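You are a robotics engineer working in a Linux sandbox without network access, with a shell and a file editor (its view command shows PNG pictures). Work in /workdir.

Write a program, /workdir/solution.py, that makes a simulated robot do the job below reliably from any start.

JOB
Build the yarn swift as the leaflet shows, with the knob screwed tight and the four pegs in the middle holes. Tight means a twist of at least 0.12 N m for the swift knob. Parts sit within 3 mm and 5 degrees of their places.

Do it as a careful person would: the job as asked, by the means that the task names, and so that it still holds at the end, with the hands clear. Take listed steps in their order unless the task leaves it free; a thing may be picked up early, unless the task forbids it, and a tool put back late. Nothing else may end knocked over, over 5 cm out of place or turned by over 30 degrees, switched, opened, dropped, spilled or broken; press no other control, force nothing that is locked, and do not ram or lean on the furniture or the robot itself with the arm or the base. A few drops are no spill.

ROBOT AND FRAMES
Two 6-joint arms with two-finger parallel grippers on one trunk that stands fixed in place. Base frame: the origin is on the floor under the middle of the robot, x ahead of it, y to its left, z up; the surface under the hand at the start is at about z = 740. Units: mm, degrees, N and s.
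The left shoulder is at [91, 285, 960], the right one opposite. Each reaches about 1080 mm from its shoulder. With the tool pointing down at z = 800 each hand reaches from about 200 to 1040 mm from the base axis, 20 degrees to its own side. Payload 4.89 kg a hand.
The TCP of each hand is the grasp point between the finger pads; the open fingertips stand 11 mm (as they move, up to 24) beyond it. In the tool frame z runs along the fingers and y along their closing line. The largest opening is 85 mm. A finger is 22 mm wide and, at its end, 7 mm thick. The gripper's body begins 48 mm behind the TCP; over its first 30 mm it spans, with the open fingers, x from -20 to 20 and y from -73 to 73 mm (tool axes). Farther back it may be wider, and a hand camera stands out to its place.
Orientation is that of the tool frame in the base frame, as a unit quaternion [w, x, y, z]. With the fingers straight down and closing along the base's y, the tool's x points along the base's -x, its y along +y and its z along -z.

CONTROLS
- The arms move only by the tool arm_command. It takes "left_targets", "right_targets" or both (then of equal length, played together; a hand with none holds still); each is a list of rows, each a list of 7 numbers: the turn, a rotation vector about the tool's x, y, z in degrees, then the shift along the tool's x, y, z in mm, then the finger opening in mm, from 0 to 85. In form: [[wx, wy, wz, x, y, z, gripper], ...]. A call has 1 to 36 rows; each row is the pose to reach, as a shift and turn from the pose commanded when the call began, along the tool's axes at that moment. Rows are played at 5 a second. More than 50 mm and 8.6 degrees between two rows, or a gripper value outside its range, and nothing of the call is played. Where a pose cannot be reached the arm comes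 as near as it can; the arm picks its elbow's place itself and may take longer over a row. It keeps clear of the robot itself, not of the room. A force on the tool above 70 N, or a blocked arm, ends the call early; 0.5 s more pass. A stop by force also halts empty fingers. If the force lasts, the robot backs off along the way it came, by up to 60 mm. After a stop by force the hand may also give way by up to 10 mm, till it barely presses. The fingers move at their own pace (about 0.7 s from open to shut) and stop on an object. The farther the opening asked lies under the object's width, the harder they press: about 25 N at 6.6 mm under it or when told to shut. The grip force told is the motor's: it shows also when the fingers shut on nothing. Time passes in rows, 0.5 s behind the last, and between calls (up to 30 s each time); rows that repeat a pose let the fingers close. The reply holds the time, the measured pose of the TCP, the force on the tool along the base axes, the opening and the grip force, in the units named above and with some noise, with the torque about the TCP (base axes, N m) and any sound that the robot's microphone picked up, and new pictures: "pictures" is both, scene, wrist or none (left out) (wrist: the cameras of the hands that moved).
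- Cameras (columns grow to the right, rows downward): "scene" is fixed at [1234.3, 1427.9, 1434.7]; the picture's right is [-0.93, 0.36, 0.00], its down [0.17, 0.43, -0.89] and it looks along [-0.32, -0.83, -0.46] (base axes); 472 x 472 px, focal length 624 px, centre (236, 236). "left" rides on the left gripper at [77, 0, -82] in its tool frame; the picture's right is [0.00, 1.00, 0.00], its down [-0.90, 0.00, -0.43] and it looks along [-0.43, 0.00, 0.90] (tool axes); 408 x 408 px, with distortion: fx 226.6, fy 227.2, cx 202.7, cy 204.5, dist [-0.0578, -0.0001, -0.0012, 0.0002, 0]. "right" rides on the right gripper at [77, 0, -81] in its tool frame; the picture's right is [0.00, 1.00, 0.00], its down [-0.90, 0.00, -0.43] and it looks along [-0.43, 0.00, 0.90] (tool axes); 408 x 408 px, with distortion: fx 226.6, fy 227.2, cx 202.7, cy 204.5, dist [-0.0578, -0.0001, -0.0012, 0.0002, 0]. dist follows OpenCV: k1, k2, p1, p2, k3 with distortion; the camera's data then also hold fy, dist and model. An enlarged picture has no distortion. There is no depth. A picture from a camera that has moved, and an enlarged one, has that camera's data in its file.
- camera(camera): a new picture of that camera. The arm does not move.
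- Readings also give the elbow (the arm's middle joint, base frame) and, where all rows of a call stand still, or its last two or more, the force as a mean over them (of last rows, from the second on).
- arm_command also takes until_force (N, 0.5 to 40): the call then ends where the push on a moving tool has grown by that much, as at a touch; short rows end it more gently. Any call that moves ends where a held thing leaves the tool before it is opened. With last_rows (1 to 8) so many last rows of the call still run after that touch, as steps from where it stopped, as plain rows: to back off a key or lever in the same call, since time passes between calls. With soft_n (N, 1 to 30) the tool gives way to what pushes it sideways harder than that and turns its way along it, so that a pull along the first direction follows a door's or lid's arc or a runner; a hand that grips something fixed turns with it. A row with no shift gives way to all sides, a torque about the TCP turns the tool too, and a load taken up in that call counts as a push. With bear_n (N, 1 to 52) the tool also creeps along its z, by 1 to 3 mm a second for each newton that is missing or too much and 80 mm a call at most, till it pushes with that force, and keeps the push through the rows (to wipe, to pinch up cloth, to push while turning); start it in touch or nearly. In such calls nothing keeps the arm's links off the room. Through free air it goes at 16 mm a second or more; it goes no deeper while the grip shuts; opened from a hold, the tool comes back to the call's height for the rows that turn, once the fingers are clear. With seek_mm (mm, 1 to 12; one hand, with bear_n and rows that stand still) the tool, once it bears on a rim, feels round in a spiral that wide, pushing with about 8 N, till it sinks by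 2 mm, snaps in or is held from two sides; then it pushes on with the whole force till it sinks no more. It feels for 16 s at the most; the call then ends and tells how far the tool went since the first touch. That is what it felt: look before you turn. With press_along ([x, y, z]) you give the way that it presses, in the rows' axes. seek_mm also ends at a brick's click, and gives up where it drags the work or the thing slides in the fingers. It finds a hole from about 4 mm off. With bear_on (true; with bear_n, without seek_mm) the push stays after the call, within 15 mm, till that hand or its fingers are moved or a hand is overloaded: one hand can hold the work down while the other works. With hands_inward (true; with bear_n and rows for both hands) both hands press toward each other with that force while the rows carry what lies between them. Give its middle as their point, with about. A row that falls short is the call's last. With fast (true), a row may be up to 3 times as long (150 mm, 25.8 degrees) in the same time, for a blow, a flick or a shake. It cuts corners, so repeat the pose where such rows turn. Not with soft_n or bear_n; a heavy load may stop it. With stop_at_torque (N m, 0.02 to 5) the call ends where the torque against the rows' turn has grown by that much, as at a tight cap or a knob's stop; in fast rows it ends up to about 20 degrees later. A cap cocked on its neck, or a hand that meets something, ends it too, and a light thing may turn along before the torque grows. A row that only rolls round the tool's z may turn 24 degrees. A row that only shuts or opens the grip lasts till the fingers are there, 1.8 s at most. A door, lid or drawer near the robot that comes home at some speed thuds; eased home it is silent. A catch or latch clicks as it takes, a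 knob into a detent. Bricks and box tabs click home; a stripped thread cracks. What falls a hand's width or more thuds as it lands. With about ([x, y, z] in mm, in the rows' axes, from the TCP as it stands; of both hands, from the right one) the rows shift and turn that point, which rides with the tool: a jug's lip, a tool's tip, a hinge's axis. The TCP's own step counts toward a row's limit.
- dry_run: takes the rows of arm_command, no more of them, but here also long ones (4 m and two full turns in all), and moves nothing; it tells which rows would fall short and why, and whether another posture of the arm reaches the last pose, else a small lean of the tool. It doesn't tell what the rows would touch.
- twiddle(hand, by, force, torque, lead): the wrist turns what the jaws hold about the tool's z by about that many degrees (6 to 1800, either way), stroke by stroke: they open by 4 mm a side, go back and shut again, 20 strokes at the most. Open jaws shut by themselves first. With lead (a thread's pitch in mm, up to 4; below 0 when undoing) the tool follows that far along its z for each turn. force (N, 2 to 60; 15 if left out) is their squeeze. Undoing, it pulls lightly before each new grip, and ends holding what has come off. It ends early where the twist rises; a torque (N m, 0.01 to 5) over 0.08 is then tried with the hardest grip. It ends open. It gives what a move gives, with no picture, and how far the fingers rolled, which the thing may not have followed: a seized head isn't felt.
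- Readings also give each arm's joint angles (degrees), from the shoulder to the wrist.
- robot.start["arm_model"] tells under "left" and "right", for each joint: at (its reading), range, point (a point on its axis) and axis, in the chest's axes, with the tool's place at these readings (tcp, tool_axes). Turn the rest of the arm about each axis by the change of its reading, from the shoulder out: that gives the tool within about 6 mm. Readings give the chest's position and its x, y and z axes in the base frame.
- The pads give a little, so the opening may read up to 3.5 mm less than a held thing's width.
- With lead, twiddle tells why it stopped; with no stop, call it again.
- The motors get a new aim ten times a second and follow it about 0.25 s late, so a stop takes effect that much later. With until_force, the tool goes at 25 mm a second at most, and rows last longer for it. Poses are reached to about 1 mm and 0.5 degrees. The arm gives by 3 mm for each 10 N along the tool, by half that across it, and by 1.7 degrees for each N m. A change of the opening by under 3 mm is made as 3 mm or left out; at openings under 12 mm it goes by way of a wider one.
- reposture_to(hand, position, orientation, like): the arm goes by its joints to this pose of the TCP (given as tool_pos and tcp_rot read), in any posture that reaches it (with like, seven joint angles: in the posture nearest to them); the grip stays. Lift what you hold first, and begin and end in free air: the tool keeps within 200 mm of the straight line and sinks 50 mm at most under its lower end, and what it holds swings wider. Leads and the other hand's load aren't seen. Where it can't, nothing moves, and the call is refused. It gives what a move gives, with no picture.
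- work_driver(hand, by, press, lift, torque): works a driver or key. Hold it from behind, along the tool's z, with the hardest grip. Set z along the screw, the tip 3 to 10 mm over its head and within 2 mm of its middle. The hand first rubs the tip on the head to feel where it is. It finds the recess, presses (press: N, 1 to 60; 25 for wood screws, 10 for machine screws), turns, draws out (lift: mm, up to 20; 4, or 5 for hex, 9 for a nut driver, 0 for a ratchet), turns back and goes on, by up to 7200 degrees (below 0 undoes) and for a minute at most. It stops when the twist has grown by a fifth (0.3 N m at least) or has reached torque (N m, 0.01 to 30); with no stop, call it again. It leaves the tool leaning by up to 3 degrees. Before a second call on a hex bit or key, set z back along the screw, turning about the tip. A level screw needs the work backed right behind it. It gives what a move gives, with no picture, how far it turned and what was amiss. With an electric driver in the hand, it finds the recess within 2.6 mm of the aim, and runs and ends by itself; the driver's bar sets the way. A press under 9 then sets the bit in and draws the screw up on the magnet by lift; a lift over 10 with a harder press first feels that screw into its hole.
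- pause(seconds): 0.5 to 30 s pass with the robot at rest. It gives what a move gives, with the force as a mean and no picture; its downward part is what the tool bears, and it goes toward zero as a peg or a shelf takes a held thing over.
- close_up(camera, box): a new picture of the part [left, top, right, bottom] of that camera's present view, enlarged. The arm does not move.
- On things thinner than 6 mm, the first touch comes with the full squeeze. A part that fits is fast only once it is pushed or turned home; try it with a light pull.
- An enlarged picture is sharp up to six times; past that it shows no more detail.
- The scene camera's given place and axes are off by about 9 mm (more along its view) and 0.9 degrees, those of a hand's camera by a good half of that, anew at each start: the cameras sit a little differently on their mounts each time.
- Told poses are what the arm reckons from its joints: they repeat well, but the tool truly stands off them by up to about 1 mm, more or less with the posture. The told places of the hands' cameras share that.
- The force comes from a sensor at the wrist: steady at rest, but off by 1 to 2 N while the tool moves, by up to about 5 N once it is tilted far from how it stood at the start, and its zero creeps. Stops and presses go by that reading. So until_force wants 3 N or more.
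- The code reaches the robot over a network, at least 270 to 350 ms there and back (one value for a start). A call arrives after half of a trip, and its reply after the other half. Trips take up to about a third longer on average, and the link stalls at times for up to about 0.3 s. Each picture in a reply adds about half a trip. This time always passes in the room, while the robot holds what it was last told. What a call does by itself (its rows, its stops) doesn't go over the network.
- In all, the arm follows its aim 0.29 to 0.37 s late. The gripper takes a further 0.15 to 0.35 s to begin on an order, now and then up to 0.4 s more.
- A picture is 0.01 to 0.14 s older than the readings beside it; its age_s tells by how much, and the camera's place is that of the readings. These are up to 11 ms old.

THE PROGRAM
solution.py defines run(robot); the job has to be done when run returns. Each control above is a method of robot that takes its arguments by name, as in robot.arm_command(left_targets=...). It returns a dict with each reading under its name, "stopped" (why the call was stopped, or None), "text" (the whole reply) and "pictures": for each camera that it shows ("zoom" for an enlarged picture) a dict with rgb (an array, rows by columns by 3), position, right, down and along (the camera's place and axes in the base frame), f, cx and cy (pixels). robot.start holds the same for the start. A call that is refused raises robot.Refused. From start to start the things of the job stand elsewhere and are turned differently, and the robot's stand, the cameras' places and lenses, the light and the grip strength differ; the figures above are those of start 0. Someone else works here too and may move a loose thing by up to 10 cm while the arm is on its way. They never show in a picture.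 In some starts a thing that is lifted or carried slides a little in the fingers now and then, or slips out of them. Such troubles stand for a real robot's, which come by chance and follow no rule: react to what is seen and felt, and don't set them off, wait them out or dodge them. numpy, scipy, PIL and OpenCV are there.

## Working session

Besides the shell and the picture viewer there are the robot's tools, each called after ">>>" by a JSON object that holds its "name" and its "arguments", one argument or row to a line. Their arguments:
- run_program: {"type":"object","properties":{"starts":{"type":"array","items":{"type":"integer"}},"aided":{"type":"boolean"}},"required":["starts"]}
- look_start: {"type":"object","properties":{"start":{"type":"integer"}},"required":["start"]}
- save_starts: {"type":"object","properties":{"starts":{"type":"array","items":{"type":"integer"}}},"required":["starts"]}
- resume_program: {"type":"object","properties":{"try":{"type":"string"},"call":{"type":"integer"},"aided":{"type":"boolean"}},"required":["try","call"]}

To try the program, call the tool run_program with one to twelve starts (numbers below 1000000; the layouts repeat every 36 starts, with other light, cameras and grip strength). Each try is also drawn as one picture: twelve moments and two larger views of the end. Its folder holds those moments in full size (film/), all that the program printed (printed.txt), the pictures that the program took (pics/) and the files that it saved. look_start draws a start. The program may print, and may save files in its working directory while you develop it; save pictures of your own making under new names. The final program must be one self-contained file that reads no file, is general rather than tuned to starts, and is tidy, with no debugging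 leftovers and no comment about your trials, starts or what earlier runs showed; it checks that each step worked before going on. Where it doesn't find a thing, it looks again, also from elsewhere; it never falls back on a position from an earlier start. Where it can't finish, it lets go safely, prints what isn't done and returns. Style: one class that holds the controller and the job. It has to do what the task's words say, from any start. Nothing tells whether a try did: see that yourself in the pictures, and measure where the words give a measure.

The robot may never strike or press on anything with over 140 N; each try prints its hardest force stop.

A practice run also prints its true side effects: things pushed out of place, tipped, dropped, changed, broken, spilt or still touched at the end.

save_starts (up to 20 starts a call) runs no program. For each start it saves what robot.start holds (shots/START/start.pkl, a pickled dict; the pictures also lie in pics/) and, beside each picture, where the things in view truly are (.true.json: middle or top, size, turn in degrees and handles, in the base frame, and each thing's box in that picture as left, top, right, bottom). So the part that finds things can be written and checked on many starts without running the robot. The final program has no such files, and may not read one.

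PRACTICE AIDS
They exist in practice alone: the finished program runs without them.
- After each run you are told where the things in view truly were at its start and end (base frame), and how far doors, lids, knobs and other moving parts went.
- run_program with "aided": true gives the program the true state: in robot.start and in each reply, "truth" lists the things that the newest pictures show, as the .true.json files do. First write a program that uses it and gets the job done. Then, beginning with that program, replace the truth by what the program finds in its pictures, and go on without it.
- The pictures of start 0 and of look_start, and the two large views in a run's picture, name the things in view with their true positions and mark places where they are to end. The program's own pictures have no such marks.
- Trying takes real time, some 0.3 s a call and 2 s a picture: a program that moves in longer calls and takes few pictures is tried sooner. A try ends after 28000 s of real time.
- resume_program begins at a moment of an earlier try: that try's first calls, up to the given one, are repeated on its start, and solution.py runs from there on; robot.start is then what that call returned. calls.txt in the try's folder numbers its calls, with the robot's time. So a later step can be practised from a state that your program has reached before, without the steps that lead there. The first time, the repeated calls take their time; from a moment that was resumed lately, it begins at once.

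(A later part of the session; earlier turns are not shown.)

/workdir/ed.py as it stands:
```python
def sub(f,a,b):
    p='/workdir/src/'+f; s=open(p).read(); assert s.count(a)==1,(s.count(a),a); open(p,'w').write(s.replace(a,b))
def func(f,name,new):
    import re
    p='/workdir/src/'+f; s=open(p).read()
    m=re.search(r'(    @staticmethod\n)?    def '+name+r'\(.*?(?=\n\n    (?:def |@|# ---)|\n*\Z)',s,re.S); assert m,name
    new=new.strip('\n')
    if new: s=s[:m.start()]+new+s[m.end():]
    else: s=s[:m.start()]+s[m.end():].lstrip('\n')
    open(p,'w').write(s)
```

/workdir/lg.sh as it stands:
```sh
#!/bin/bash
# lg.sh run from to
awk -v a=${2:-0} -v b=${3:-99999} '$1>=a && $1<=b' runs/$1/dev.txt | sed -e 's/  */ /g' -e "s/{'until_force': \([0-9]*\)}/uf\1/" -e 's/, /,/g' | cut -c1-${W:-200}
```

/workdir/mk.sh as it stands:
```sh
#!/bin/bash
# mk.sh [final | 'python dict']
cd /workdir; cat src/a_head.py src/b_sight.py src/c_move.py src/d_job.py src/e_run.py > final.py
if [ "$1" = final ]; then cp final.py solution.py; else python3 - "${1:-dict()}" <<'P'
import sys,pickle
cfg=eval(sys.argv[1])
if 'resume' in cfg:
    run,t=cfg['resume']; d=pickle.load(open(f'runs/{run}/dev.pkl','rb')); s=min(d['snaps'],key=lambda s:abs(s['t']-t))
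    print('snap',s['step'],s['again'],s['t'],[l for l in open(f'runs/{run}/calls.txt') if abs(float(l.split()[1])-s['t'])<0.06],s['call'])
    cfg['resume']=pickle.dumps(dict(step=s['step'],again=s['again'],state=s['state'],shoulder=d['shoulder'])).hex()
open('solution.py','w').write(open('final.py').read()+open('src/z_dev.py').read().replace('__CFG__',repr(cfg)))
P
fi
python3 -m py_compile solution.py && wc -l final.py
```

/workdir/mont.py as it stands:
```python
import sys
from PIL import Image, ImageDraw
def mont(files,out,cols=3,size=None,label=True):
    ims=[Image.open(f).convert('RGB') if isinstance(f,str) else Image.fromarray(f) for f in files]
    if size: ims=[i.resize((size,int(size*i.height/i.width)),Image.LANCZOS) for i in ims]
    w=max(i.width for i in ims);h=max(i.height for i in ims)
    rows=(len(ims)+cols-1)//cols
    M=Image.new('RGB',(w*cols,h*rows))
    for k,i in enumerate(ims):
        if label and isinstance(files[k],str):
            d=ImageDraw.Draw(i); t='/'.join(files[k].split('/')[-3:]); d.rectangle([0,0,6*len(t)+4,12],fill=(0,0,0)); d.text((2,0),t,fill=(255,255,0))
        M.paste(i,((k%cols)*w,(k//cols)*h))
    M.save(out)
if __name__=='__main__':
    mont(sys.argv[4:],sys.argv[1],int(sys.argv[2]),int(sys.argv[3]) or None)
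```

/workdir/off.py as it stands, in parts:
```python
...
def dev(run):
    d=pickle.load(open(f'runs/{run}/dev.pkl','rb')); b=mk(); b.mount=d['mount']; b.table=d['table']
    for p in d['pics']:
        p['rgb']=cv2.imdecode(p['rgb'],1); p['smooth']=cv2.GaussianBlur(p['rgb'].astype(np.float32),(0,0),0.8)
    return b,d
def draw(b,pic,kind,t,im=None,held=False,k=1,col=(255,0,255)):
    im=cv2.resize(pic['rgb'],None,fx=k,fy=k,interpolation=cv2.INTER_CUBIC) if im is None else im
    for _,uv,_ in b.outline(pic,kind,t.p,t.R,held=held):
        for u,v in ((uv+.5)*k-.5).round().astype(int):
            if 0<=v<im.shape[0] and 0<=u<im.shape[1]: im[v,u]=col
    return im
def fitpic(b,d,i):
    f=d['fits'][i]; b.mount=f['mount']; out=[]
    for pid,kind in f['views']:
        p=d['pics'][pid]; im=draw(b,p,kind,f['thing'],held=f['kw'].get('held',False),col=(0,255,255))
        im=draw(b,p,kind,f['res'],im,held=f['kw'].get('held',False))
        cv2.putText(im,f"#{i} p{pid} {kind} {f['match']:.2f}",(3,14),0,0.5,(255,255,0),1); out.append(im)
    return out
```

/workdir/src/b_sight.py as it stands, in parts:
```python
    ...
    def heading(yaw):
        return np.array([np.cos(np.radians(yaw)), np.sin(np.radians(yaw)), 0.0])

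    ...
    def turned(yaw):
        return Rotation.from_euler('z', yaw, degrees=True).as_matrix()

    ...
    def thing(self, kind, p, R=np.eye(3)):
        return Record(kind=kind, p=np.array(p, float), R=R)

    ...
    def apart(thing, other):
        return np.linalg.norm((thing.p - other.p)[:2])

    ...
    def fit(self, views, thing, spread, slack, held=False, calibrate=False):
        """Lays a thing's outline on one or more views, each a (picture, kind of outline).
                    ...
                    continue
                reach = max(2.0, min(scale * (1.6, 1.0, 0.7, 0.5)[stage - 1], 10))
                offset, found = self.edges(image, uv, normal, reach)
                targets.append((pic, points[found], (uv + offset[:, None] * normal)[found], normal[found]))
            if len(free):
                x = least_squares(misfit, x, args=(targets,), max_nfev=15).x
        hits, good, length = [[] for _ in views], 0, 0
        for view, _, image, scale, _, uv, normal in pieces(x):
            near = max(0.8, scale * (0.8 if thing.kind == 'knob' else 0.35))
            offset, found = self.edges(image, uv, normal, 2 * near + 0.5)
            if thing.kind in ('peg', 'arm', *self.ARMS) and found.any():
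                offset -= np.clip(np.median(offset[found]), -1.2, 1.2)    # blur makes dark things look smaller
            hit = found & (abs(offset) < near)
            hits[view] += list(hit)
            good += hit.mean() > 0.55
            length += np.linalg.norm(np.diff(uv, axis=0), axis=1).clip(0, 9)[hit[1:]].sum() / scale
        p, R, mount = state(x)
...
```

```bash
cd /workdir && sed -n 421,900p src/d_job.py
```

```text
            if not choice:
                raise RuntimeError('the hand cannot get over the spindle')
            p, attitude = choice
            self.travel(p + (hover + 15) * UP + self.axes(attitude) @ aside, attitude)
            pic = self.look()
            self.check_load(pic)
            if self.check_spindle(pic):
                yaw = attitude[0]
                if self.held.kind == 'upper arm':
                    across = self.bearing(self.in_hand().R.T @ self.built['lower arm'].R[:, 0])
                    yaw = self.attitude()[0] + across % 180 - 90
                p, attitude = self.carrying(self.base.p + (self.SPINDLE + 3) * UP, yaw)
                self.move(p + 12 * UP, attitude, pace=20, rest=0)
                self.settle(p, attitude)
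                return
            self.find_swift()
        raise RuntimeError('the spindle cannot be made out')

    def slide_on(self):
        """Lowers the load down the spindle, feeling for the way where it catches, and lets go."""
        kind = self.held.kind
        seat = self.table + self.SEAT[kind]
        down = [float(x) for x in -self.pose()[1][2]]
        for force, feel in ((4, 0), (8, 0), (8, 3), (8, 2)):
            if feel:
                self.command(np.zeros((8, 6)), bear_n=6, seek_mm=feel, press_along=down)
            if self.in_hand().p[2] > seat + 2:
                self.lift(seat - 3 - self.in_hand().p[2], pace=2.5, until_force=force)
            if self.in_hand().p[2] < seat + (4 if kind != 'bush' else 10):
                break
        if self.in_hand().p[2] > seat + (12 if kind != 'upper arm' else 7):
            raise RuntimeError(f'the {kind} does not go down the spindle')
        self.note_swift(self.release().p)

    def height_on_spindle(self, kind):
        """From over the spindle: how far the bush, collar or knob stands over its seat; inf if it is not there."""
        _, width, height = self.SIZE[kind]
        self.set_fingers(60)
        pic = self.look()
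        if not self.check_spindle(pic):
            raise RuntimeError('the spindle cannot be made out')
        seat = self.thing(kind, self.base.p + self.SEAT[kind] * UP)
        close = self.enlarge(pic, seat.p + height * UP, width / 2 + 12)
        seen = self.fit([(close, kind)], seat, (0.2, 0.2, 8, 0, 0, 0), 8)
        return seen.p[2] - seat.p[2] if seen.match > 0.5 and seen.p[2] > seat.p[2] - 6 else np.inf

    def along_arms(self):
        """The ways the hand can face so that its camera sees holes on both sides."""
        if 'upper arm' not in self.built:
            return [(0, yaw) for yaw in range(0, 360, 15)]
        return [(0, self.bearing(self.built['upper arm'].R[:, 0]) + yaw) for yaw in range(0, 360, 90)]

    def go_over_spindle(self, height):
        offers = [(0, self.base.p + height * UP, (yaw, 0, 0)) for _, yaw in self.along_arms()]
        choice = self.best_pose(offers, 60, self.obstacles(), 0)
        if not choice:
            raise RuntimeError('the hand cannot get over the spindle')
        self.travel(*choice)

    def fit_disc(self, kind, again):
        """Steps 2 and 5: the bush or the collar goes on the spindle."""
        off = np.inf
        if again and not self.held:
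            self.find_swift()
        if kind == 'bush':
            self.make_room()
        if again and not self.held:
            self.go_over_spindle(140)
            off = self.height_on_spindle(kind)
        if off > 3.5:
            if not self.held:
                self.fetch_disc(kind)
            self.line_up(self.along_arms)
            self.slide_on()
            self.loose[kind] = self.thing(kind, self.base.p)
            if self.height_on_spindle(kind) > 3.5:
                raise RuntimeError(f'the {kind} is not on its seat')
        self.note_built(kind)

    def note_built(self, kind, R=np.eye(3)):
        self.loose.pop(kind, None)
        self.built[kind] = self.thing(kind, self.base.p + self.SEAT[kind] * UP, R)

    def cross_costs(self, centre, yaws):
        """For each yaw of the hand: how awkward it is to lay the first arm so, and the second across it."""
        mate = self.loose.get('upper arm')
        points = self.obstacles(self.base, mate, self.loose.get('lower arm'), *self.built.values())
        pickup = mate and self.best_arm_hold(mate, [34], [0], (30, 35), points)
        laying, costs = {}, []
        for yaw in {(yaw + turn) % 360 for yaw in yaws for turn in (0, 90, 270)}:
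            arm = self.thing('lower arm', centre + self.SEAT['lower arm'] * UP, self.turned(yaw))
            laying[yaw] = self.awkwardness(*self.arm_hold(arm, -1, 34, 0, 33), 46, points, 80)
        for yaw in yaws:
            arm = self.thing('lower arm', centre + self.SEAT['lower arm'] * UP, self.turned(yaw))
            local = (points - arm.p) @ arm.R
            room = min(self.box_distance(local, ((-190, 190), (-16, 16), (-30, 130))),
                       self.box_distance(local, ((-16, 16), (-190, 190), (-30, 130))))
            cost = max(30 - room, 0) + 3 * max(12 - room, 0) + min(laying[(yaw + turn) % 360] for turn in (90, 270))
            if mate:
                cost += 2 * max(25 - self.arm_distance(arm, mate), 0)
            if pickup:
                cost += 2 * max(22 - self.clearance(*pickup[:2], 46, self.cloud(arm)), 0)
            costs.append((laying[yaw % 360], cost))
        return np.array(costs)

    def arm_ways(self):
        """The ways the hand may face with an arm. The first arm leaves room for the cross and its mate."""
        if 'lower arm' in self.built:
            return [(0, self.bearing(self.built['lower arm'].R[:, 1]) + yaw) for yaw in (0, 180)]
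        yaws = range(0, 360, 5)
        return list(zip(self.cross_costs(self.base.p, yaws).sum(1), yaws))

    def arm_is_on(self, kind):
        """Looks, from two sides if need be, whether the arm lies on its seat, and notes it if so."""
        for pic in itertools.islice(self.overviews(self.base), 2):
            arms = [arm for arm in self.arms_on_seat(pic) if self.apart(arm, self.base) < 10]
            if kind == 'lower arm' and arms:
                self.note_swift(arms[0].p)
                self.note_built(kind, self.turned(self.bearing(arms[0].R[:, 0])))
                return True
            if len(arms) == 2 and self.apart(*arms) < 4 and abs(arms[0].R[:, 0] @ arms[1].R[:, 0]) < 0.06:
                self.note_built(kind, self.turned(90) @ self.built['lower arm'].R)
                self.note_arm(arms[0])
                return True
        return False

    def fit_arm(self, kind, again):
        """Steps 3 and 4: the arm with its notch up, then the other one crosswise into it."""
        if again and not self.held:
            self.find_swift()
            if self.arm_is_on(kind):
                return
        if kind == 'lower arm':
            self.make_room()
        if not self.held:
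            self.fetch_arm(kind)
        self.line_up(self.arm_ways)
        self.slide_on()
        if not self.arm_is_on(kind):
            self.loose[kind] = self.thing(kind, self.base.p)
            raise RuntimeError(f'the {kind} is not on its seat')

    def start_knob(self):
        """Turns the knob on to its thread, tries it with a light pull, and only then lets go."""
        pan = self.pan(self.base.p)
        self.line_up(lambda: [way for way in self.along_arms() if 58 < (way[1] - pan) % 360 < 160])
        self.lift(-14, pace=1, until_force=4)
        turns = [[*-8 * k * self.held.R[:, 2], 0, 0, 0] for k in range(1, 27)]
        self.command(turns, bear_n=4, about=[float(x) for x in self.held.p])
        if not self.lift(6, pace=0.7, until_force=3):
            raise RuntimeError('the knob has not caught its thread')
        self.loose['knob'] = self.release()

    def screw_knob(self, again):
        """Step 6: the knob is started on the thread and turned till it is tight."""
        off = np.inf
        if again and not self.held:
            self.find_swift()
            self.go_over_spindle(155)
            off = self.height_on_spindle('knob')
        if off > 9:
            if not self.held:
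                self.fetch_disc('knob')
            if self.held.R[2, 2] > -0.99:
                self.set_aside()
                self.fetch_disc('knob')
            self.start_knob()
            self.go_over_spindle(155)
            off = self.height_on_spindle('knob')
            if off > 9:
                raise RuntimeError('the knob is not on its thread')
        knob = self.thing('knob', self.base.p + (self.SEAT['knob'] + max(off, 0)) * UP)
        self.set_fingers(48)
        self.take(knob, knob.p + (7.5 + self.fingertip(32)) * UP, self.attitude() * [1, 0, 0])
        self.held, stopped = None, None
        for _ in range(5):
            self.reading = self.robot.twiddle(hand='left', by=1800, lead=self.PITCH, torque=self.TIGHT)
            self.opening, stopped = self.gap(), self.reading['stopped']
            if stopped:
                break
        self.lift(45, pace=20)
        self.find_swift()
        self.go_over_spindle(155)
        if 'torque asked' not in (stopped or '') or self.height_on_spindle('knob') > 4.5:
            raise RuntimeError('the knob is not screwed tight')
        self.note_built('knob')

    # ------------------------------------------------------------------ step 7: the pegs

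    def peg_lean(self, hole):
        """The least lean, camera underneath, with which the hand can stand a peg in this hole."""
        ball, points = hole + self.SHOULDER * UP, self.obstacles()
        for lean in (0, -8, -16, -24, -30, -36):
            offers = [(0, ball - 6 * self.axes((yaw, 0, lean))[:, 2], (yaw, 0, lean)) for yaw in range(0, 360, 15)]
            choice = self.best_pose(offers, 33, points, 75)
            if choice and self.clearance(*choice, 33, points) > 8:
                return lean
        raise RuntimeError('a peg hole is out of reach')

    def fetch_peg(self, lean):
        """Takes a peg by its ball and draws it out of the board."""
        last = self.thing('peg', np.mean([peg.p for peg in self.pegs], 0)) if self.pegs else None
        for pic in self.overviews(last, 360):
            pegs = sorted(self.take_stock(pic), key=lambda peg: self.apart(peg, self.base))
            if pegs:
                break
        else:
            self.pegs, self.loose['peg'] = [], self.thing('peg', self.base.p)
            raise RuntimeError('no peg is left in the board')
        for peg in pegs:
            offers = [(0, peg.p - 6 * self.axes((yaw, 0, lean))[:, 2], (yaw, 0, lean)) for yaw in range(0, 360, 10)]
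            choice = self.best_pose(offers, 38, self.obstacles(peg), 60)
            if choice:
                break
        else:
            raise RuntimeError('the hand cannot get at a peg')
        p, attitude = choice
        self.set_fingers(38)
        self.travel(p + 45 * UP, attitude)
        close = self.enlarge(self.look(), peg.p - 35 * UP, 50)
        near = self.fit([(close, 'seated peg')], peg, (5, 5, 0.3, 1, 1, 0), 10)
        if near.match < 0.6:
            raise RuntimeError('the peg is no longer where it was')
        self.take(near, p + near.p - peg.p, attitude)
        self.pegs = [other for other in self.pegs if other is not peg]
        if self.lift(24, pace=4, until_force=10):
            raise RuntimeError('the peg does not come out of its board')

    def find_fallen_peg(self):
        """A peg that is neither in the board nor in the swift, measured from two sides, or None."""
        for pic in self.overviews(self.loose.pop('peg'), 330):
            self.take_stock(pic)
            for peg in self.spot_fallen_pegs(pic)[:3]:
                first = self.past_known_things(self.enlarge(pic, peg.p - 55 * peg.R[:, 2], 85))
                peg = self.fit_fallen_peg([first], peg)
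                middle, across = peg.p - 55 * peg.R[:, 2], self.bearing(peg.R[:, 2]) + 90
                asides = [middle + 90 * self.heading(across + turn) for turn in (0, 180)]
                asides.sort(key=lambda aside: -np.linalg.norm(aside - first['position']))
                for aside in asides if peg.match > 0.7 else ():
                    second = self.past_known_things(self.enlarge(self.look_down(aside, 290), middle, 95))
                    both = self.fit_fallen_peg([first, second], peg, (0, -20, 20, -40, 40))
                    if both.match > 0.65 and both.worth > 200:
                        self.loose['peg'] = both
                        return both
            if len(self.pegs) + len(self.seated) >= 4:
                break
        return None

    def side_hold(self, thing, station, side, angle):
        """The pose of the hand on a fallen peg or knob, at a station of its axis and at an angle to that.

        The thing sits as deep between the pads as the surface under it allows.
        """
        attitude = np.array([self.bearing(-thing.R[:, 2]) + 90 + 90 * side, 0, side * (self.tilt(thing) - angle)])
        lean = np.radians(attitude[2])
        inset = (8.5 if thing.kind == 'peg' else 10) / (abs(np.sin(lean)) + np.cos(lean))
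        on_pad = [(inset - 11) * np.sign(lean), 0, self.fingertip(self.SIZE[thing.kind][1]) - inset]
        return thing.p + station * thing.R[:, 2] - self.axes(attitude) @ on_pad, attitude

    def best_side_hold(self, thing, manners, points):
        offers = [(cost, *self.side_hold(thing, *manner), manner) for cost, *manner in manners]
        return self.best_pose([offer for offer in offers if abs(offer[2][2]) < 56],
                              self.SIZE[thing.kind][1] + 14, points, 45)

    def take_from_side(self, thing, hold):
        p, attitude, manner = hold
        self.set_fingers(self.SIZE[thing.kind][1] + 14)
        self.travel(p + 45 * UP, attitude)
        near = self.fit([(self.past_known_things(self.look()), thing.kind)], thing, (2, 2, 2, 1, 1, 0), 8)
        if near.match < 0.45:
            raise RuntimeError(f'the {thing.kind} is no longer where it was')
        self.take(near, p + near.p - thing.p + manner[0] * (near.R - thing.R)[:, 2], attitude)
        self.draw_out()

    def open_mat(self, radius):
        """Middles of bare patches of the mat that are well in reach, the nearest to the hand first."""
        hand = self.pose()[0]
        for point in (self.base.p + 200 * self.heading(self.pan(self.base.p) + turn) for turn in (140, 180, 220)):
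            ground = self.ground(self.look_down(point))
            spots = ground.grid[::8, ::8].reshape(-1, 3)
            far = np.linalg.norm((spots - self.shoulder)[:, :2], axis=1)
            spots = spots[(self.depth_in(ground, ground.bare)(spots) > radius) & (far > 480) & (far < 860)]
            yield from spots[np.argsort(np.linalg.norm(spots - hand, axis=1))][:40]

    def set_aside(self):
        """Stands the load on the open mat, where the hand can take it straight from above."""
        for spot in self.open_mat(50):
            offers = [(0, *self.carrying(spot, yaw)) for yaw in range(0, 360, 20)]
            choice = self.best_pose(offers, 48, self.obstacles(), 45)
            if choice:
                self.put_down(*choice)
                return
        raise RuntimeError(f'there is no room to set the {self.held.kind} down')

    def fetch_fallen_peg(self):
        """Takes a fallen peg by its ball, aslant, so that the hand can stand it up; lays it handier first if need be."""
        aslant = [(angle - 40, 0, 1, angle) for angle in (40, 45, 50)]
        for _ in range(3):
            peg = self.find_fallen_peg()
            if not peg:
                return
            points = self.obstacles(peg)
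            hold = self.best_side_hold(peg, aslant + [(5, 0, 1, angle) for angle in (0, 15, 30)], points)
            if hold:
                self.take_from_side(peg, hold)
                return
            manners = [(abs(station + 50) / 10 + abs(angle - 90) / 5, station, side, angle) for station, side, angle
                       in itertools.product((0, -30, -50, -70, -90), (1, -1), (90, 70, 110, 50, 130))]
            hold = self.best_side_hold(peg, manners, points)
            if not hold:
                raise RuntimeError('the hand cannot get at the fallen peg')
            self.take_from_side(peg, hold)
            self.lay_down('peg', hold[2], lambda place: self.best_side_hold(place, aslant, points))

    def lay_down(self, kind, manner, handy):
        """Lays the held peg or knob on its side on the open mat, at a place that is handy."""
        length, points = (self.TIP if kind == 'peg' else 0), self.obstacles()
        for spot, turn in ((spot, turn) for spot in self.open_mat(40 + length / 4) for turn in (0, 40, -40)):
            down = self.heading(self.pan(spot) + turn)
            place = self.pointing(kind, spot - length / 2 * down + self.SIZE[kind][1] / 2 * UP, down)
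            hold = self.best_side_hold(place, [(0, *manner)], points)
            if hold and handy(place):
                self.put_down(*hold[:2])
                return
        raise RuntimeError(f'there is no room to lay the {kind} down')

    def check_peg(self, pic):
        """Measures how the peg hangs in the fingers, for it may have slid or swung. False if it is not made out."""
        def trial(peg, slide=0, roll=0, pitch=0):
            turn = Rotation.from_euler('xy', [roll, pitch], degrees=True).as_matrix()
            guess = self.thing('peg', peg.p - slide * UP, peg.R @ turn)
            return self.fit([(pic, 'peg')], guess, (0.5, 0.3, 2, 2, 2, 0), 0, held=True)

        peg = trial(self.in_hand())
        for change, span in (('roll', 24), ('slide', 14), ('pitch', 30)) * 2:
            if peg.match < 0.8:
                peg = max((trial(peg, **{change: by}) for by in range(-span, span + 1, 2)), key=lambda peg: peg.worth)
        sure = peg.match > 0.55 and peg.worth > 30
        if sure:
            self.note_in_hand(peg)
        return sure

    def aim_peg(self, hole):
        """Measures the peg's tip and the hole in one close-up from just over it. Returns the hand's yaw."""
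        for _ in range(4):
            ball = self.hole(*hole) + self.SHOULDER * UP
            offers = [(0, *self.carrying(ball, yaw)) for yaw in range(0, 360, 10)]
            choice = self.best_pose(offers, 33, self.obstacles(), 45)
            if not choice:
                self.put_back()
                raise RuntimeError('the hand cannot get over the peg hole')
            p, attitude = choice
            self.travel(p + 42 * UP + 10 * self.heading(attitude[0]), attitude)
            pic = self.look()
            if not self.check_peg(pic) or self.tilt(self.in_hand()) > 3:
                continue
            arms = [self.fit([(pic, 'arm')], self.built[kind], (5, 5, 0.3, 0, 0, 3), 12) for kind in self.ARMS]
            arm = max(arms, key=lambda arm: arm.pieces + 2 * (arm.kind == hole[0]))
            if arm.pieces >= 2:
                self.note_arm(arm)
                close = self.enlarge(pic, self.hole(*hole) + 12 * UP, 52)
                peg = self.fit([(pic, 'peg'), (close, 'peg')], self.in_hand(), (0, 0, 2, 2, 3, 0), 5, held=True)
                arm = self.fit([(close, 'arm')], self.built[hole[0]], (1, 1, 0.3, 0, 0, 0.7), 5)
                if peg.match > 0.5 and arm.pieces:
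                    self.note_in_hand(peg)
                    self.note_arm(arm)
                    return attitude[0]
            self.find_swift()
        raise RuntimeError('the peg and its hole cannot be made out')

    def peg_stands(self, pic, hole):
        """Looks whether a peg stands fully in the hole, and notes it if so."""
        goal = self.thing('peg', self.hole(*hole) + self.SHOULDER * UP)
        close = self.enlarge(pic, goal.p - 40 * UP, 60)
        peg = self.fit([(close, 'seated peg')], goal, (3, 3, 3, 2, 2, 0), 8)
        foot = peg.p - self.SHOULDER * peg.R[:, 2]
        if peg.match > 0.6 and np.linalg.norm(foot - self.hole(*hole)) < 6 and peg.R[2, 2] > 0.995:
            self.seated[hole] = goal
        return hole in self.seated

    def fit_peg(self, count, again):
        """Step 7, till so many pegs stand in middle holes."""
        if again and not self.held:
            self.find_swift()
            for pic in itertools.islice(self.overviews(self.base), 2):
                for hole in self.empty_holes():
                    self.peg_stands(pic, hole)
        if len(self.seated) >= count:
            self.loose.pop('peg', None)
            return
        hole = max(self.empty_holes(), key=lambda hole: np.linalg.norm(self.hole(*hole) - self.shoulder))
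        if not self.held and 'peg' in self.loose:
            self.fetch_fallen_peg()
        if not self.held:
            self.fetch_peg(self.peg_lean(self.hole(*hole)))
        yaw = self.aim_peg(hole)
        mouth = self.hole(*hole)
        for aside in (0, 2.5, -2.5):
            self.settle(*self.carrying(mouth + (self.TIP + 4) * UP + aside * self.heading(yaw), yaw))
            if not self.lift(-29, pace=2, until_force=4):
                raise RuntimeError('the peg has missed the arm')
            if self.in_hand().p[2] < mouth[2] + self.SHOULDER + 7:
                break
            self.lift(4)
        else:
            raise RuntimeError('the peg does not go into its hole')
        self.release(50)
        if not self.peg_stands(self.look(), hole):
            self.loose['peg'] = self.thing('peg', np.r_[mouth[:2], self.table])
            raise RuntimeError('the peg does not stand in its hole')

    def empty_holes(self):
        return [hole for hole in itertools.product(self.ARMS, (1, -1)) if hole not in self.seated]

    # ------------------------------------------------------------------ the job

    def attempt(self, name, step):
        """Runs a step, and again after trouble. True once it has worked."""
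        self.bumps = []
        for count in range(self.TRIES):
            try:
                if count:
                    self.draw_back()
                if count % 3 == 2:
                    self.put_back()
                step(count > 0)
                print(f'done: {name}')
                return True
            except (RuntimeError, self.robot.Refused) as trouble:
                print(f'{name}: {trouble}')
        return False

    def draw_back(self):
        """Rises clear of whatever the hand was at."""
        if not self.held and self.gap() < 10:
            self.set_fingers(30)
        height = self.table + (130 if not self.held or self.held.kind != 'peg' else 215) - self.pose()[0][2]
        if height > 0:
            self.lift(height, pace=4, until_force=10)

    def build(self):
        steps = [('finding the parts', lambda again: self.get_bearings()),
                 ('bush on the spindle', partial(self.fit_disc, 'bush')),
                 ('lower arm on the spindle', partial(self.fit_arm, 'lower arm')),
                 ('upper arm crosswise', partial(self.fit_arm, 'upper arm')),
                 ('collar on the spindle', partial(self.fit_disc, 'collar')),
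                 ('knob screwed tight', self.screw_knob)]
        steps += [(f'peg {count} in a middle hole', partial(self.fit_peg, count)) for count in range(1, 5)]
        while steps and self.attempt(*steps[0]):
            steps.pop(0)
        self.attempt('hands clear', self.withdraw)
        print('not done: ' + '; '.join(name for name, _ in steps) if steps else 'The swift is built.')

    def withdraw(self, again):
        """Puts back what the hand still holds, or failing that sets it down, and takes the hand away."""
        self.draw_back()
        if self.held and again:
            self.lift(self.table - self.pose()[0][2], pace=4, until_force=4)
            self.release()
        self.put_back()
        self.look_down(self.sweep()[0])
```

```bash
cd /workdir && grep -n "def fit" -A 16 src/b_sight.py | head -40; cat off.py; cat ctx.sh; grep -h "take_arm\|check_spindle\|check_load\|aim_peg" runs/026_start*/dev.txt | grep "fit#" | grep "arm'" | awk '{for(i=1;i<=NF;i++) if($i ~ /^m[01]\./) print $3,$i,$(i+1)}' | sort | uniq -c | awk '{printf "%s %s %s %s; ", $1,$2,$3,$4}'
```

```text
215:    def fit(self, views, thing, spread, slack, held=False, calibrate=False):
216-        """Lays a thing's outline on one or more views, each a (picture, kind of outline).
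217-
218-        spread tells how far it may lie off (x, y, z and the turns about them, in its own frame),
219-        slack how far the first, coarse search goes. The answer also holds the share of the outline
220-        that lies on edges (match, of the worst view), how many pieces of it do (pieces), and the
221-        length that does, weighted by that share (worth).
222-        """
223-        spread = np.r_[spread, np.array([6, 6, 6, 0.7, 0.7, 0.7]) * calibrate]
224-        free = np.flatnonzero(spread)
225-
226-        def state(x):
227-            change = np.zeros(12)
228-            change[free] = x * spread[free]
229-            turn = Rotation.from_rotvec(change[3:6], degrees=True).as_matrix()
230-            return thing.p + thing.R @ change[:3], thing.R @ turn, self.mount + change[6:]
231-
--
377:    def fit_fallen_peg(self, pics, peg, heights=(0,)):
378-        """The best fit near this peg, taken either way round and at these heights along the line of sight."""
379-        fits = []
380-        for height, way in itertools.product(heights, (1, -1)):
381-            middle = peg.p - 55 * peg.R[:, 2]
382-            middle = self.at_height(pics[0], middle, middle[2] + height)
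383-            guess = self.pointing('peg', middle + 55 * way * peg.R[:, 2], -way * peg.R[:, 2])
384-            fits.append(self.fit([(pic, 'peg') for pic in pics], guess, (8, 8, 8, 6, 6, 0), 8))
385-        best = max(fits, key=lambda fit: fit.worth)
386-        best.R = self.pointing('peg', best.p, -best.R[:, 2]).R
387-        return best
388-
389-    def spot_fallen_pegs(self, pic):
390-        """Pegs that lie or lean somewhere on the table, the likeliest first."""
391-        ground, pic, found = self.ground(pic), self.past_known_things(pic), []
392-        on_table = self.depth_in(ground, ground.bare | ground.covered)
393-        for height, slope in ((9.5, 0), (30, 0), (73, 0), (60, -0.5), (9.5, 0.5), (110, -1.3)):
"""offline harness: a builder without robot"""
import pickle,json,sys
exec(open('final.py').read())
from mont import mont
def mk(s=0):
    st=pickle.load(open(f'shots/{s}/start.pkl','rb'))
    return SwiftBuilder(Record(start=st))
def things(s):
    out={}
    for c in('scene','left','right'):
        for t in json.load(open(f'shots/{s}/pics/000_{c}.true.json'))['things']:
            out[(t['name'],tuple(t['centre']))]=t
    return list(out.values())
def dev(run):
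    d=pickle.load(open(f'runs/{run}/dev.pkl','rb')); b=mk(); b.mount=d['mount']; b.table=d['table']
    for p in d['pics']:
        p['rgb']=cv2.imdecode(p['rgb'],1); p['smooth']=cv2.GaussianBlur(p['rgb'].astype(np.float32),(0,0),0.8)
    return b,d
def draw(b,pic,kind,t,im=None,held=False,k=1,col=(255,0,255)):
    im=cv2.resize(pic['rgb'],None,fx=k,fy=k,interpolation=cv2.INTER_CUBIC) if im is None else im
    for _,uv,_ in b.outline(pic,kind,t.p,t.R,held=held):
        for u,v in ((uv+.5)*k-.5).round().astype(int):
            if 0<=v<im.shape[0] and 0<=u<im.shape[1]: im[v,u]=col
    return im
def fitpic(b,d,i):
    f=d['fits'][i]; b.mount=f['mount']; out=[]
    for pid,kind in f['views']:
        p=d['pics'][pid]; im=draw(b,p,kind,f['thing'],held=f['kw'].get('held',False),col=(0,255,255))
        im=draw(b,p,kind,f['res'],im,held=f['kw'].get('held',False))
        cv2.putText(im,f"#{i} p{pid} {kind} {f['match']:.2f}",(3,14),0,0.5,(255,255,0),1); out.append(im)
    return out
#!/bin/bash
# ctx.sh run pattern before after [nth]
grep -h -m${5:-1} -B$3 -A$4 "$2" runs/$1/dev.txt | sed -e 's/  */ /g' -e "s/{'until_force': \([0-9]*\)}/uf\1/" -e 's/, /,/g' -e 's/<st\b//' -e 's/<attempt//g' | cut -c1-${W:-180}
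2 aim_peg m0.00 n0; 1 aim_peg m0.55 n2; 1 aim_peg m0.59 n2; 1 aim_peg m0.61 n1; 1 aim_peg m0.63 n1; 1 aim_peg m0.67 n1; 1 aim_peg m0.67 n2; 1 aim_peg m0.67 n3; 2 aim_peg m0.69 n1; 1 aim_peg m0.69 n2; 1 aim_peg m0.72 n2; 1 aim_peg m0.74 n3; 2 aim_peg m0.79 n2; 1 aim_peg m0.82 n5; 1 aim_peg m0.85 n2; 1 aim_peg m0.86 n6; 1 aim_peg m0.88 n5; 1 aim_peg m0.95 n5; 1 aim_peg m0.96 n5; 20 aim_peg m1.00 n2; 28 aim_peg m1.00 n3; 4 aim_peg m1.00 n4; 1 aim_peg m1.00 n6; 1 check_load m0.59 n1; 1 check_load m0.91 n3; 1 check_load m0.93 n3; 1 check_load m0.97 n3; 1 check_load m0.98 n3; 1 check_load m1.00 n2; 6 check_load m1.00 n3; 1 check_spindle m0.69 n3; 1 check_spindle m0.79 n5; 1 check_spindle m0.84 n3; 1 check_spindle m0.84 n4; 3 check_spindle m0.86 n4; 1 check_spindle m0.89 n5; 1 check_spindle m0.90 n4; 1 check_spindle m0.92 n4; 1 check_spindle m0.92 n6; 1 check_spindle m0.93 n5; 1 check_spindle m0.93 n6; 1 check_spindle m0.94 n3; 1 check_spindle m0.94 n4; 1 check_spindle m0.94 n5; 1 check_spindle m0.95 n4; 2 check_spindle m0.96 n5; 1 check_spindle m0.97 n4; 1 check_spindle m0.97 n5; 1 check_spindle m0.97 n6; 1 check_spindle m0.98 n4; 1 check_spindle m0.98 n6; 3 check_spindle m0.99 n4; 1 check_spindle m0.99 n6; 2 check_spindle m1.00 n2; 3 check_spindle m1.00 n3; 21 check_spindle m1.00 n4; 5 check_spindle m1.00 n5; 7 check_spindle m1.00 n6; 1 take_arm m0.68 n2; 2 take_arm m0.71 n2; 3 take_arm m0.72 n2; 1 take_arm m0.73 n2; 1 take_arm m0.73 n3; 1 take_arm m0.75 n2; 1 take_arm m0.77 n3; 1 take_arm m0.83 n3; 2 take_arm m0.83 n4; 1 take_arm m0.89 n5; 1 take_arm m0.92 n4; 1 take_arm m0.92 n5; 2 take_arm m0.93 n4; 1 take_arm m0.93 n5; 1 take_arm m0.94 n5; 1 take_arm m0.95 n5; 2 take_arm m0.96 n4; 1 take_arm m1.00 n4; 3 take_arm m1.00 n5; 
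```

```bash
cd /workdir && python3 - <<'E'
from ed import *
sub('src/b_sight.py',"near = max(0.8, scale * (0.8 if thing.kind == 'knob' else 0.35))","near = max(0.8, scale * (0.8 if thing.kind == 'knob' else 0.55 if 'arm' in thing.kind else 0.35))")
E
./mk.sh && cat > t18.py <<'E'
from off import *
import collections
rng=np.random.default_rng(0)
for s in (19,12,16):
    b,d=dev(f'026_start{s}'); good=collections.Counter(); bad=collections.Counter()
    for i,f in enumerate(d['fits']):
        if f['who'] in('take_arm','check_spindle','aim_peg','check_load') and 'arm' in f['views'][0][1] and 'dist' in d['pics'][f['views'][0][0]]:
            b.mount=f['mount']; b.table=f['table']; v=[(d['pics'][p],k) for p,k in f['views']]
            r=b.fit(v,f['thing'],f['spread'],f['slack'],**f['kw']); good[(f['who'][:7],r.pieces,round(r.match,1))]+=1
            if f['who']!='check_load':
              for k in range(4):
                t=b.thing(f['thing'].kind,f['thing'].p+rng.uniform(20,90)*b.heading(rng.uniform(0,360)),b.turned(rng.normal(0,5))@f['thing'].R)
                r2=b.fit(v,t,f['spread'],f['slack'],**f['kw'])
                if b.apart(r2,r)>3: bad[(r2.pieces,round(r2.match,1))]+=1
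    print(s,sorted(good.items())); print('  bad',sorted(bad.items()))
E
python3 t18.py | sed 's/np.float64//g; s/np.int64//g'
```

```text
1687 final.py
19 [(('aim_peg', 0, 0), 1), (('aim_peg', (2), (0.8)), 1), (('aim_peg', (2), (1.0)), 3), (('aim_peg', (3), (1.0)), 3), (('check_l', (3), (0.9)), 1), (('check_l', (3), (1.0)), 1), (('check_s', (3), (1.0)), 1), (('check_s', (4), (1.0)), 5), (('check_s', (5), (0.9)), 1), (('check_s', (5), (1.0)), 2), (('check_s', (6), (1.0)), 2), (('take_ar', (2), (0.7)), 7), (('take_ar', (2), (0.8)), 1), (('take_ar', (3), (0.7)), 1), (('take_ar', (3), (0.8)), 2), (('take_ar', (4), (0.8)), 2)]
  bad [((0, 0), 11), (((0), (0.1)), 14), (((0), (0.2)), 54), (((0), (0.3)), 29), (((0), (0.4)), 2), (((0), (0.5)), 1), (((1), (0.2)), 1), (((1), (0.3)), 2), (((1), (0.4)), 9), (((1), (0.5)), 2), (((1), (0.6)), 1), (((2), (0.8)), 1), (((2), (1.0)), 1)]
12 [(('aim_peg', (1), (0.6)), 1), (('aim_peg', (1), (0.7)), 1), (('aim_peg', (2), (0.7)), 1), (('aim_peg', (2), (0.8)), 1), (('aim_peg', (2), (1.0)), 3), (('aim_peg', (3), (1.0)), 1), (('aim_peg', (4), (1.0)), 2), (('check_l', (3), (1.0)), 2), (('check_s', (2), (1.0)), 1), (('check_s', (3), (1.0)), 1), (('check_s', (4), (1.0)), 6), (('check_s', (5), (1.0)), 1), (('check_s', (6), (1.0)), 2), (('take_ar', (5), (1.0)), 2)]
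  bad [((0, 0), 4), (((0), (0.1)), 4), (((0), (0.2)), 35), (((0), (0.3)), 22), (((0), (0.4)), 5), (((1), 0), 1), (((1), (0.2)), 1), (((1), (0.3)), 7), (((1), (0.4)), 1), (((1), (0.5)), 5), (((1), (0.6)), 1), (((2), (0.4)), 1), (((2), (0.5)), 2), (((2), (0.6)), 1), (((2), (0.7)), 1), (((2), (0.8)), 1)]
16 [(('aim_peg', 0, 0), 1), (('aim_peg', (1), (0.7)), 1), (('aim_peg', (2), (0.8)), 1), (('aim_peg', (2), (1.0)), 2), (('aim_peg', (3), (1.0)), 1), (('aim_peg', (4), (1.0)), 1), (('aim_peg', (5), (1.0)), 1), (('check_l', (1), (0.6)), 1), (('check_l', (2), (1.0)), 1), (('check_s', (3), (0.8)), 1), (('check_s', (4), (0.9)), 1), (('check_s', (4), (1.0)), 5), (('check_s', (5), (1.0)), 2), (('check_s', (6), (1.0)), 2), (('take_ar', (4), (1.0)), 3), (('take_ar', (5), (1.0)), 1)]
  bad [(((0), 0), 5), (((0), (0.1)), 3), (((0), (0.2)), 32), (((0), (0.3)), 24), (((0), (0.4)), 5), (((1), (0.3)), 4), (((1), (0.4)), 4), (((1), (0.5)), 5), (((2), (0.4)), 2), (((2), (0.5)), 1), (((2), (0.7)), 2), (((2), (0.8)), 1), (((2), (1.0)), 1), (((3), (0.7)), 1), (((3), (0.8)), 1)]Traceback (most recent call last):
  File "<stdin>", line 2, in <module>
  File "/workdir/ed.py", line 2, in sub
    p='/workdir/src/'+f; s=open(p).read(); assert s.count(a)==1,(s.count(a),a); open(p,'w').write(s.replace(a,b))
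                           ~~~~^^^
FileNotFoundError: [Errno 2] No such file or directory: '/workdir/src/src/b_sight.py'
```

```bash
cd /workdir && grep -n '!!!!!' runs/026_start*/dev.txt | cut -c1-170; W=200 ./ctx.sh 026_start19 'met something' 16 3
```

```text
runs/026_start10/dev.txt:59: 134.1 !!!!! RuntimeError('the upper arm has left the fingers')
runs/026_start12/dev.txt:16:  42.6 !!!!! RuntimeError('the views of the base do not agree')
runs/026_start12/dev.txt:265: 632.8 !!!!! RuntimeError('the peg does not go into its hole')
runs/026_start19/dev.txt:58: 136.5 !!!!! RuntimeError('the upper arm is no longer where it was')
runs/026_start19/dev.txt:76: 187.9 !!!!! RuntimeError('the upper arm is no longer where it was')
runs/026_start19/dev.txt:94: 239.1 !!!!! RuntimeError('the upper arm is no longer where it was')
runs/026_start19/dev.txt:144: 362.8 !!!!! RuntimeError('the lower arm is no longer where it was')
runs/026_start19/dev.txt:160: 408.7 !!!!! RuntimeError('the lower arm is no longer where it was')
runs/026_start19/dev.txt:177: 456.4 !!!!! RuntimeError('the lower arm is no longer where it was')
runs/026_start19/dev.txt:194: 505.2 !!!!! RuntimeError('the lower arm is no longer where it was')
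runs/026_start19/dev.txt:232: 595.6 !!!!! RuntimeError('the upper arm is no longer where it was')
runs/026_start19/dev.txt:254: 657.2 !!!!! RuntimeError('the upper arm has left the fingers')
runs/026_start19/dev.txt:434:1172.3 !!!!! RuntimeError('the peg has left the fingers')
runs/026_start19/dev.txt:598:1344.2 !!!!! RuntimeError('the fingers met something beside the peg')
1322.6 fit#484 fit_fallen_peg [(176,'peg'),(178,'peg')] m0.33 n0 [756.9 200.3 750.4] d [-2.5 -0.1 3.4] [ 0.1 -0.3 0. ]
1322.6 fit#485 fit_fallen_peg [(176,'peg'),(178,'peg')] m0.79 n2 [661.1 144.3 747.7] d [21.9 -0.3 2.9] [ 0.1 3.7 -0. ]
1322.6 fit#486 fit_fallen_peg [(176,'peg'),(178,'peg')] m0.39 n0 [762.1 203.4 738.3] d [5.4 0.1 3.3] [-0.1 -3.4 0. ]
1322.6 fit#487 fit_fallen_peg [(176,'peg'),(178,'peg')] m0.30 n1 [658.4 142.7 750.8] d [-15.6 0.3 -5. ] [0. 1.9 0. ]
1322.6 fit#488 fit_fallen_peg [(176,'peg'),(178,'peg')] m0.20 n0 [757.9 201.4 761.6] d [-11.8 -0.9 11. ] [0.4 2.1 0. ]
1322.6 fit#489 fit_fallen_peg [(176,'peg'),(178,'peg')] m0.18 n1 [667.3 148.4 720.6] d [14.7 -0.1 2.6] [-0.1 -1.7 0. ]
1322.6 fit#490 fit_fallen_peg [(176,'peg'),(178,'peg')] m0.22 n0 [762.1 203.7 729. ] d [16.5 0.1 -2.6] [-0.2 -1.1 0. ]
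1322.6 fit#491 fit_fallen_peg [(176,'peg'),(178,'peg')] m0.23 n0 [647.9 137.3 776. ] d [-10. 1.1 -0.1] [-0.4 1.7 -0. ]
1322.6 fit#492 fit_fallen_peg [(176,'peg'),(178,'peg')] m0.21 n0 [746.1 192.8 775.8] d [-17.1 0.3 2.7] [-1.2 -5.8 0. ]
1327.2 cmd set_fingers<take_from_side<fetch_fallen_peg [600.5,317.7,921.8] [131. 0. 25.] g 33.1 F [-0.3,-0.7,1.4] 
1332.4 cmd travel<take_from_side<fetch_fallen_peg [627.9,223.7,861.6] [-16. -0. 38.] g 33.1 F [-1.3,-0.9,0.6] 
1337.5 cmd travel<take_from_side<fetch_fallen_peg [652.4,139.1,808.3] [-150. -0. 50.] g 33.1 F [0.4,0.7,-0.3] 
1337.5 fit#493 take_from_side [(179,'peg')] m0.94 n1 [661.3 143. 746.9] d [-0.9 -1.2 0.5] [ 0. -0.2 0. ]
1339.7 cmd settle<take<take [651.8,138.0,808.3] [-149. 0. 50.] g 33.1 F [0.4,0.7,-0.7] 
1341.3 cmd settle<take<take [652.3,136.9,808.2] [-150. 0. 50.] g 33.1 F [0.3,1.0,-0.9] 
1344.2 cmd take<take<take_from_side [652.0,137.4,773.4] [-150. -0. 50.] g 33.1 F [0.6,0.9,-0.6] uf5 TOUCH 
1344.2 !!!!! RuntimeError('the fingers met something beside the peg')
1349.4 cmd draw_back<build<run [652.2,138.1,854.7] [-150. -0. 50.] g 33.1 F [0.0,0.6,-0.9] uf10 
1351.6 cmd draw_back<build<run [652.1,138.3,868.2] [-150. -0. 50.] g 33.1 F [0.3,0.7,-1.3] uf10 
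1356.8 cmd travel<look_down<overviews [734.7,246.0,943.9] [-1. -0. 37.] g 33.1 F [-1.6,-1.4,0.9] 
```

```bash
cd /workdir && python3 - <<'E'
from ed import *
sub('b_sight.py',"near = max(0.8, scale * (0.8 if thing.kind == 'knob' else 0.35))","near = max(0.8, scale * (0.8 if thing.kind == 'knob' else 0.55 if 'arm' in thing.kind else 0.35))")
E
./mk.sh; python3 t18.py | sed 's/np.float64//g; s/np.int64//g; s/[()]//g'; python3 - <<'E'
from off import *
b,d=dev('026_start19')
ims=fitpic(b,d,493)+[d['pics'][177]['rgb'],d['pics'][178]['rgb']]
i=[i for i,f in enumerate(d['fits']) if f['who']=='take_arm'][0]
f=d['fits'][i]; b.mount=f['mount']; p=d['pics'][f['views'][0][0]]
mont(ims,'tmp/a.png',3)
cv2.imwrite('tmp/b.png',draw(b,p,f['views'][0][1],f['res'],k=2)[...,::-1])
E
./lg.sh 026_start19 1344 1500 | grep -v fit_fallen | cut -c1-170 | tail -32
```

```text
1687 final.py
19 ['aim_peg', 0, 0, 1, 'aim_peg', 2, 0.8, 1, 'aim_peg', 2, 1.0, 3, 'aim_peg', 3, 1.0, 3, 'check_l', 3, 1.0, 2, 'check_s', 3, 1.0, 1, 'check_s', 4, 1.0, 5, 'check_s', 5, 0.9, 1, 'check_s', 5, 1.0, 2, 'check_s', 6, 1.0, 2, 'take_ar', 2, 0.7, 7, 'take_ar', 2, 0.8, 1, 'take_ar', 3, 0.7, 1, 'take_ar', 3, 0.8, 2, 'take_ar', 4, 0.8, 2]
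  bad [0, 0, 11, 0, 0.1, 14, 0, 0.2, 54, 0, 0.3, 29, 0, 0.4, 2, 0, 0.5, 1, 1, 0.2, 1, 1, 0.3, 2, 1, 0.4, 9, 1, 0.5, 2, 1, 0.6, 1, 2, 1.0, 2]
12 ['aim_peg', 1, 0.6, 1, 'aim_peg', 1, 0.7, 1, 'aim_peg', 2, 0.7, 1, 'aim_peg', 2, 0.8, 1, 'aim_peg', 2, 1.0, 3, 'aim_peg', 3, 1.0, 1, 'aim_peg', 4, 1.0, 2, 'check_l', 3, 1.0, 2, 'check_s', 2, 1.0, 1, 'check_s', 3, 1.0, 1, 'check_s', 4, 1.0, 6, 'check_s', 5, 1.0, 1, 'check_s', 6, 1.0, 2, 'take_ar', 5, 1.0, 2]
  bad [0, 0, 4, 0, 0.1, 4, 0, 0.2, 35, 0, 0.3, 22, 0, 0.4, 5, 1, 0, 1, 1, 0.2, 1, 1, 0.3, 7, 1, 0.4, 1, 1, 0.5, 5, 1, 0.6, 1, 2, 0.4, 1, 2, 0.5, 2, 2, 0.6, 1, 2, 0.7, 1, 2, 0.8, 1]
16 ['aim_peg', 0, 0, 1, 'aim_peg', 1, 0.7, 1, 'aim_peg', 2, 0.8, 1, 'aim_peg', 2, 1.0, 2, 'aim_peg', 3, 1.0, 1, 'aim_peg', 4, 1.0, 1, 'aim_peg', 5, 1.0, 1, 'check_l', 1, 0.6, 1, 'check_l', 2, 1.0, 1, 'check_s', 3, 0.8, 1, 'check_s', 4, 0.9, 1, 'check_s', 4, 1.0, 5, 'check_s', 5, 1.0, 2, 'check_s', 6, 1.0, 2, 'take_ar', 4, 1.0, 3, 'take_ar', 5, 1.0, 1]
  bad [0, 0, 5, 0, 0.1, 3, 0, 0.2, 31, 0, 0.3, 25, 0, 0.4, 5, 1, 0.3, 4, 1, 0.4, 4, 1, 0.5, 5, 2, 0.4, 2, 2, 0.5, 1, 2, 0.7, 2, 2, 0.8, 1, 2, 1.0, 1, 3, 0.7, 1, 3, 0.8, 1]
1423.3 cmd travel<look_down<open_mat [640.7,461.2,1033.0] [144. -0. 25.] g 14.0 F [0.0,-0.1,0.7] load [ 681. 432.2 1038.4] 
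1428.7 cmd travel<put_down<lay_down [697.8,189.1,824.8] [32. -0. -0.] g 14.0 F [-0.6,-0.1,0.2] load [657.9 163.9 808.6] 
1430.2 cmd travel<put_down<lay_down [698.7,190.1,794.0] [32. 0. -0.] g 14.0 F [-0.2,0.1,0.2] load [658.8 164.8 778. ] 
1431.9 cmd settle<put_down<lay_down [698.2,189.5,786.0] [32. 0. 0.] g 14.0 F [0.0,-0.3,-0.1] load [658.3 164.2 770.1] 
1435.0 cmd put_down<lay_down<fetch_fallen_peg [698.1,189.3,762.6] [32. 0. 0.] g 14.0 F [0.0,0.2,0.6] uf4 TOUCH load [658.2 164. 746.7] 
1437.0 cmd set_fingers<release<put_down [698.1,189.3,762.6] [32. 0. 0.] g 32.4 F [-0.3,-0.3,0.6] 
1439.1 cmd release<put_down<lay_down [697.6,189.5,807.9] [32. 0. 0.] g 32.4 F [-0.6,0.0,0.0] 
1443.8 cmd travel<look_down<overviews [603.6,249.3,962.0] [123. 0. 25.] g 32.4 F [-0.3,-0.8,1.5] 
1446.1 cmd set_fingers<look_down<overviews [603.6,249.3,962.0] [123. 0. 25.] g 85.3 F [-0.2,-0.8,1.1] 
1450.5 cmd travel<look_down<find_fallen_peg [704.9,197.9,922.2] [122. 0. 25.] g 85.3 F [-0.1,-0.6,1.6] 
1455.0 cmd set_fingers<take_from_side<fetch_fallen_peg [704.8,198.0,922.5] [122. 0. 25.] g 33.1 F [0.0,-0.4,1.2] 
1460.2 cmd travel<take_from_side<fetch_fallen_peg [674.3,176.9,857.9] [-28. 0. 39.] g 33.1 F [-0.5,-0.7,-0.1] 
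1464.9 cmd travel<take_from_side<fetch_fallen_peg [650.0,159.7,806.2] [-148. -0. 50.] g 33.1 F [0.7,0.6,-1.2] 
1464.9 fit#557 take_from_side [(197,'peg')] m0.95 n1 [658.6 164.6 745.2] d [-1.1 -0.4 0.1] [-0. -0.2 0. ]
1467.1 cmd settle<take<take [649.7,158.4,806.1] [-147. -0. 50.] g 33.1 F [0.4,0.6,-1.2] 
1468.6 cmd settle<take<take [648.7,159.2,806.4] [-148. 0. 50.] g 33.1 F [0.2,0.7,-1.2] 
1472.2 cmd take<take<take_from_side [649.8,158.6,761.8] [-147. 0. 51.] g 33.1 F [1.2,0.4,2.1] uf5 
1474.2 cmd set_fingers<take<take [649.4,158.9,762.3] [-147. -0. 51.] g 18.4 F [-0.6,1.9,3.5] 
1475.6 cmd draw_out<take_from_side<fetch_fallen_peg [650.1,158.4,762.2] [-147. 0. 51.] g 18.4 F [0.0,0.6,-0.7] load [659.2 164.2 745.1] 
1479.0 cmd draw_out<take_from_side<fetch_fallen_peg [692.8,184.2,764.1] [-147. 0. 51.] g 18.4 F [0.4,0.6,-1.4] uf8 load [701.9 190. 747. ] 
1482.2 cmd draw_out<take_from_side<fetch_fallen_peg [692.8,184.2,803.9] [-147. 0. 51.] g 18.4 F [0.6,0.8,-1.3] uf10 load [701.9 190. 786.8] 
1483.4 cmd travel<aim_peg<fit_peg [693.1,184.4,834.1] [-147. 0. 51.] g 18.4 F [0.4,0.2,-1.5] load [702.2 190.2 817. ] 
1487.6 cmd travel<aim_peg<fit_peg [823.3,149.8,1022.0] [-120. -0. -40.] g 18.4 F [-0.6,-1.7,1.8] load [ 814.6 134.9 1011.4] 
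1489.4 cmd travel<aim_peg<fit_peg [823.1,148.5,960.4] [-120. 0. -39.] g 18.4 F [-0.5,-2.2,2.9] load [814.6 133.6 949.6] 
1489.4 check_peg 198 True 1 m0.92 [-0. -0.1 -0.2] [-0.8 -0.6 -0. ]
1489.4 fit#559 aim_peg [(198,'arm')] m0.00 n0 [884. 261.5 784.9] d [0. 0. 0.] [0. 0. 0.]
1489.4 fit#560 aim_peg [(198,'arm')] m1.00 n2 [884. 261.8 784.9] d [ 0.3 0.1 -0. ] [ 0. 0. -0.]
1489.4 fit#561 aim_peg [(198,'peg'),(199,'peg')] m0.92 n2 [814.6 133.5 947.8] d [-0. 0. -1.6] [-0. 0.4 0. ]
1489.4 fit#562 aim_peg [(199,'arm')] m1.00 n2 [884. 261.8 784.8] d [-0. 0. -0.2] [0. 0. 0.1]
1492.3 cmd settle<fit_peg<build [828.6,157.9,941.2] [-120. -1. -40.] g 18.4 F [-0.3,-2.0,2.3] load [819.8 142.9 928.8] 
1496.4 cmd fit_peg<build<run [828.5,157.6,915.0] [-120. -1. -40.] g 18.4 F [-1.1,-2.4,3.6] uf4 TOUCH load [819.7 142.6 902.6] 
1498.6 cmd set_fingers<release<fit_peg [828.6,157.6,915.0] [-120. -1. -40.] g 32.8 F [-0.7,-2.0,3.0] 
```

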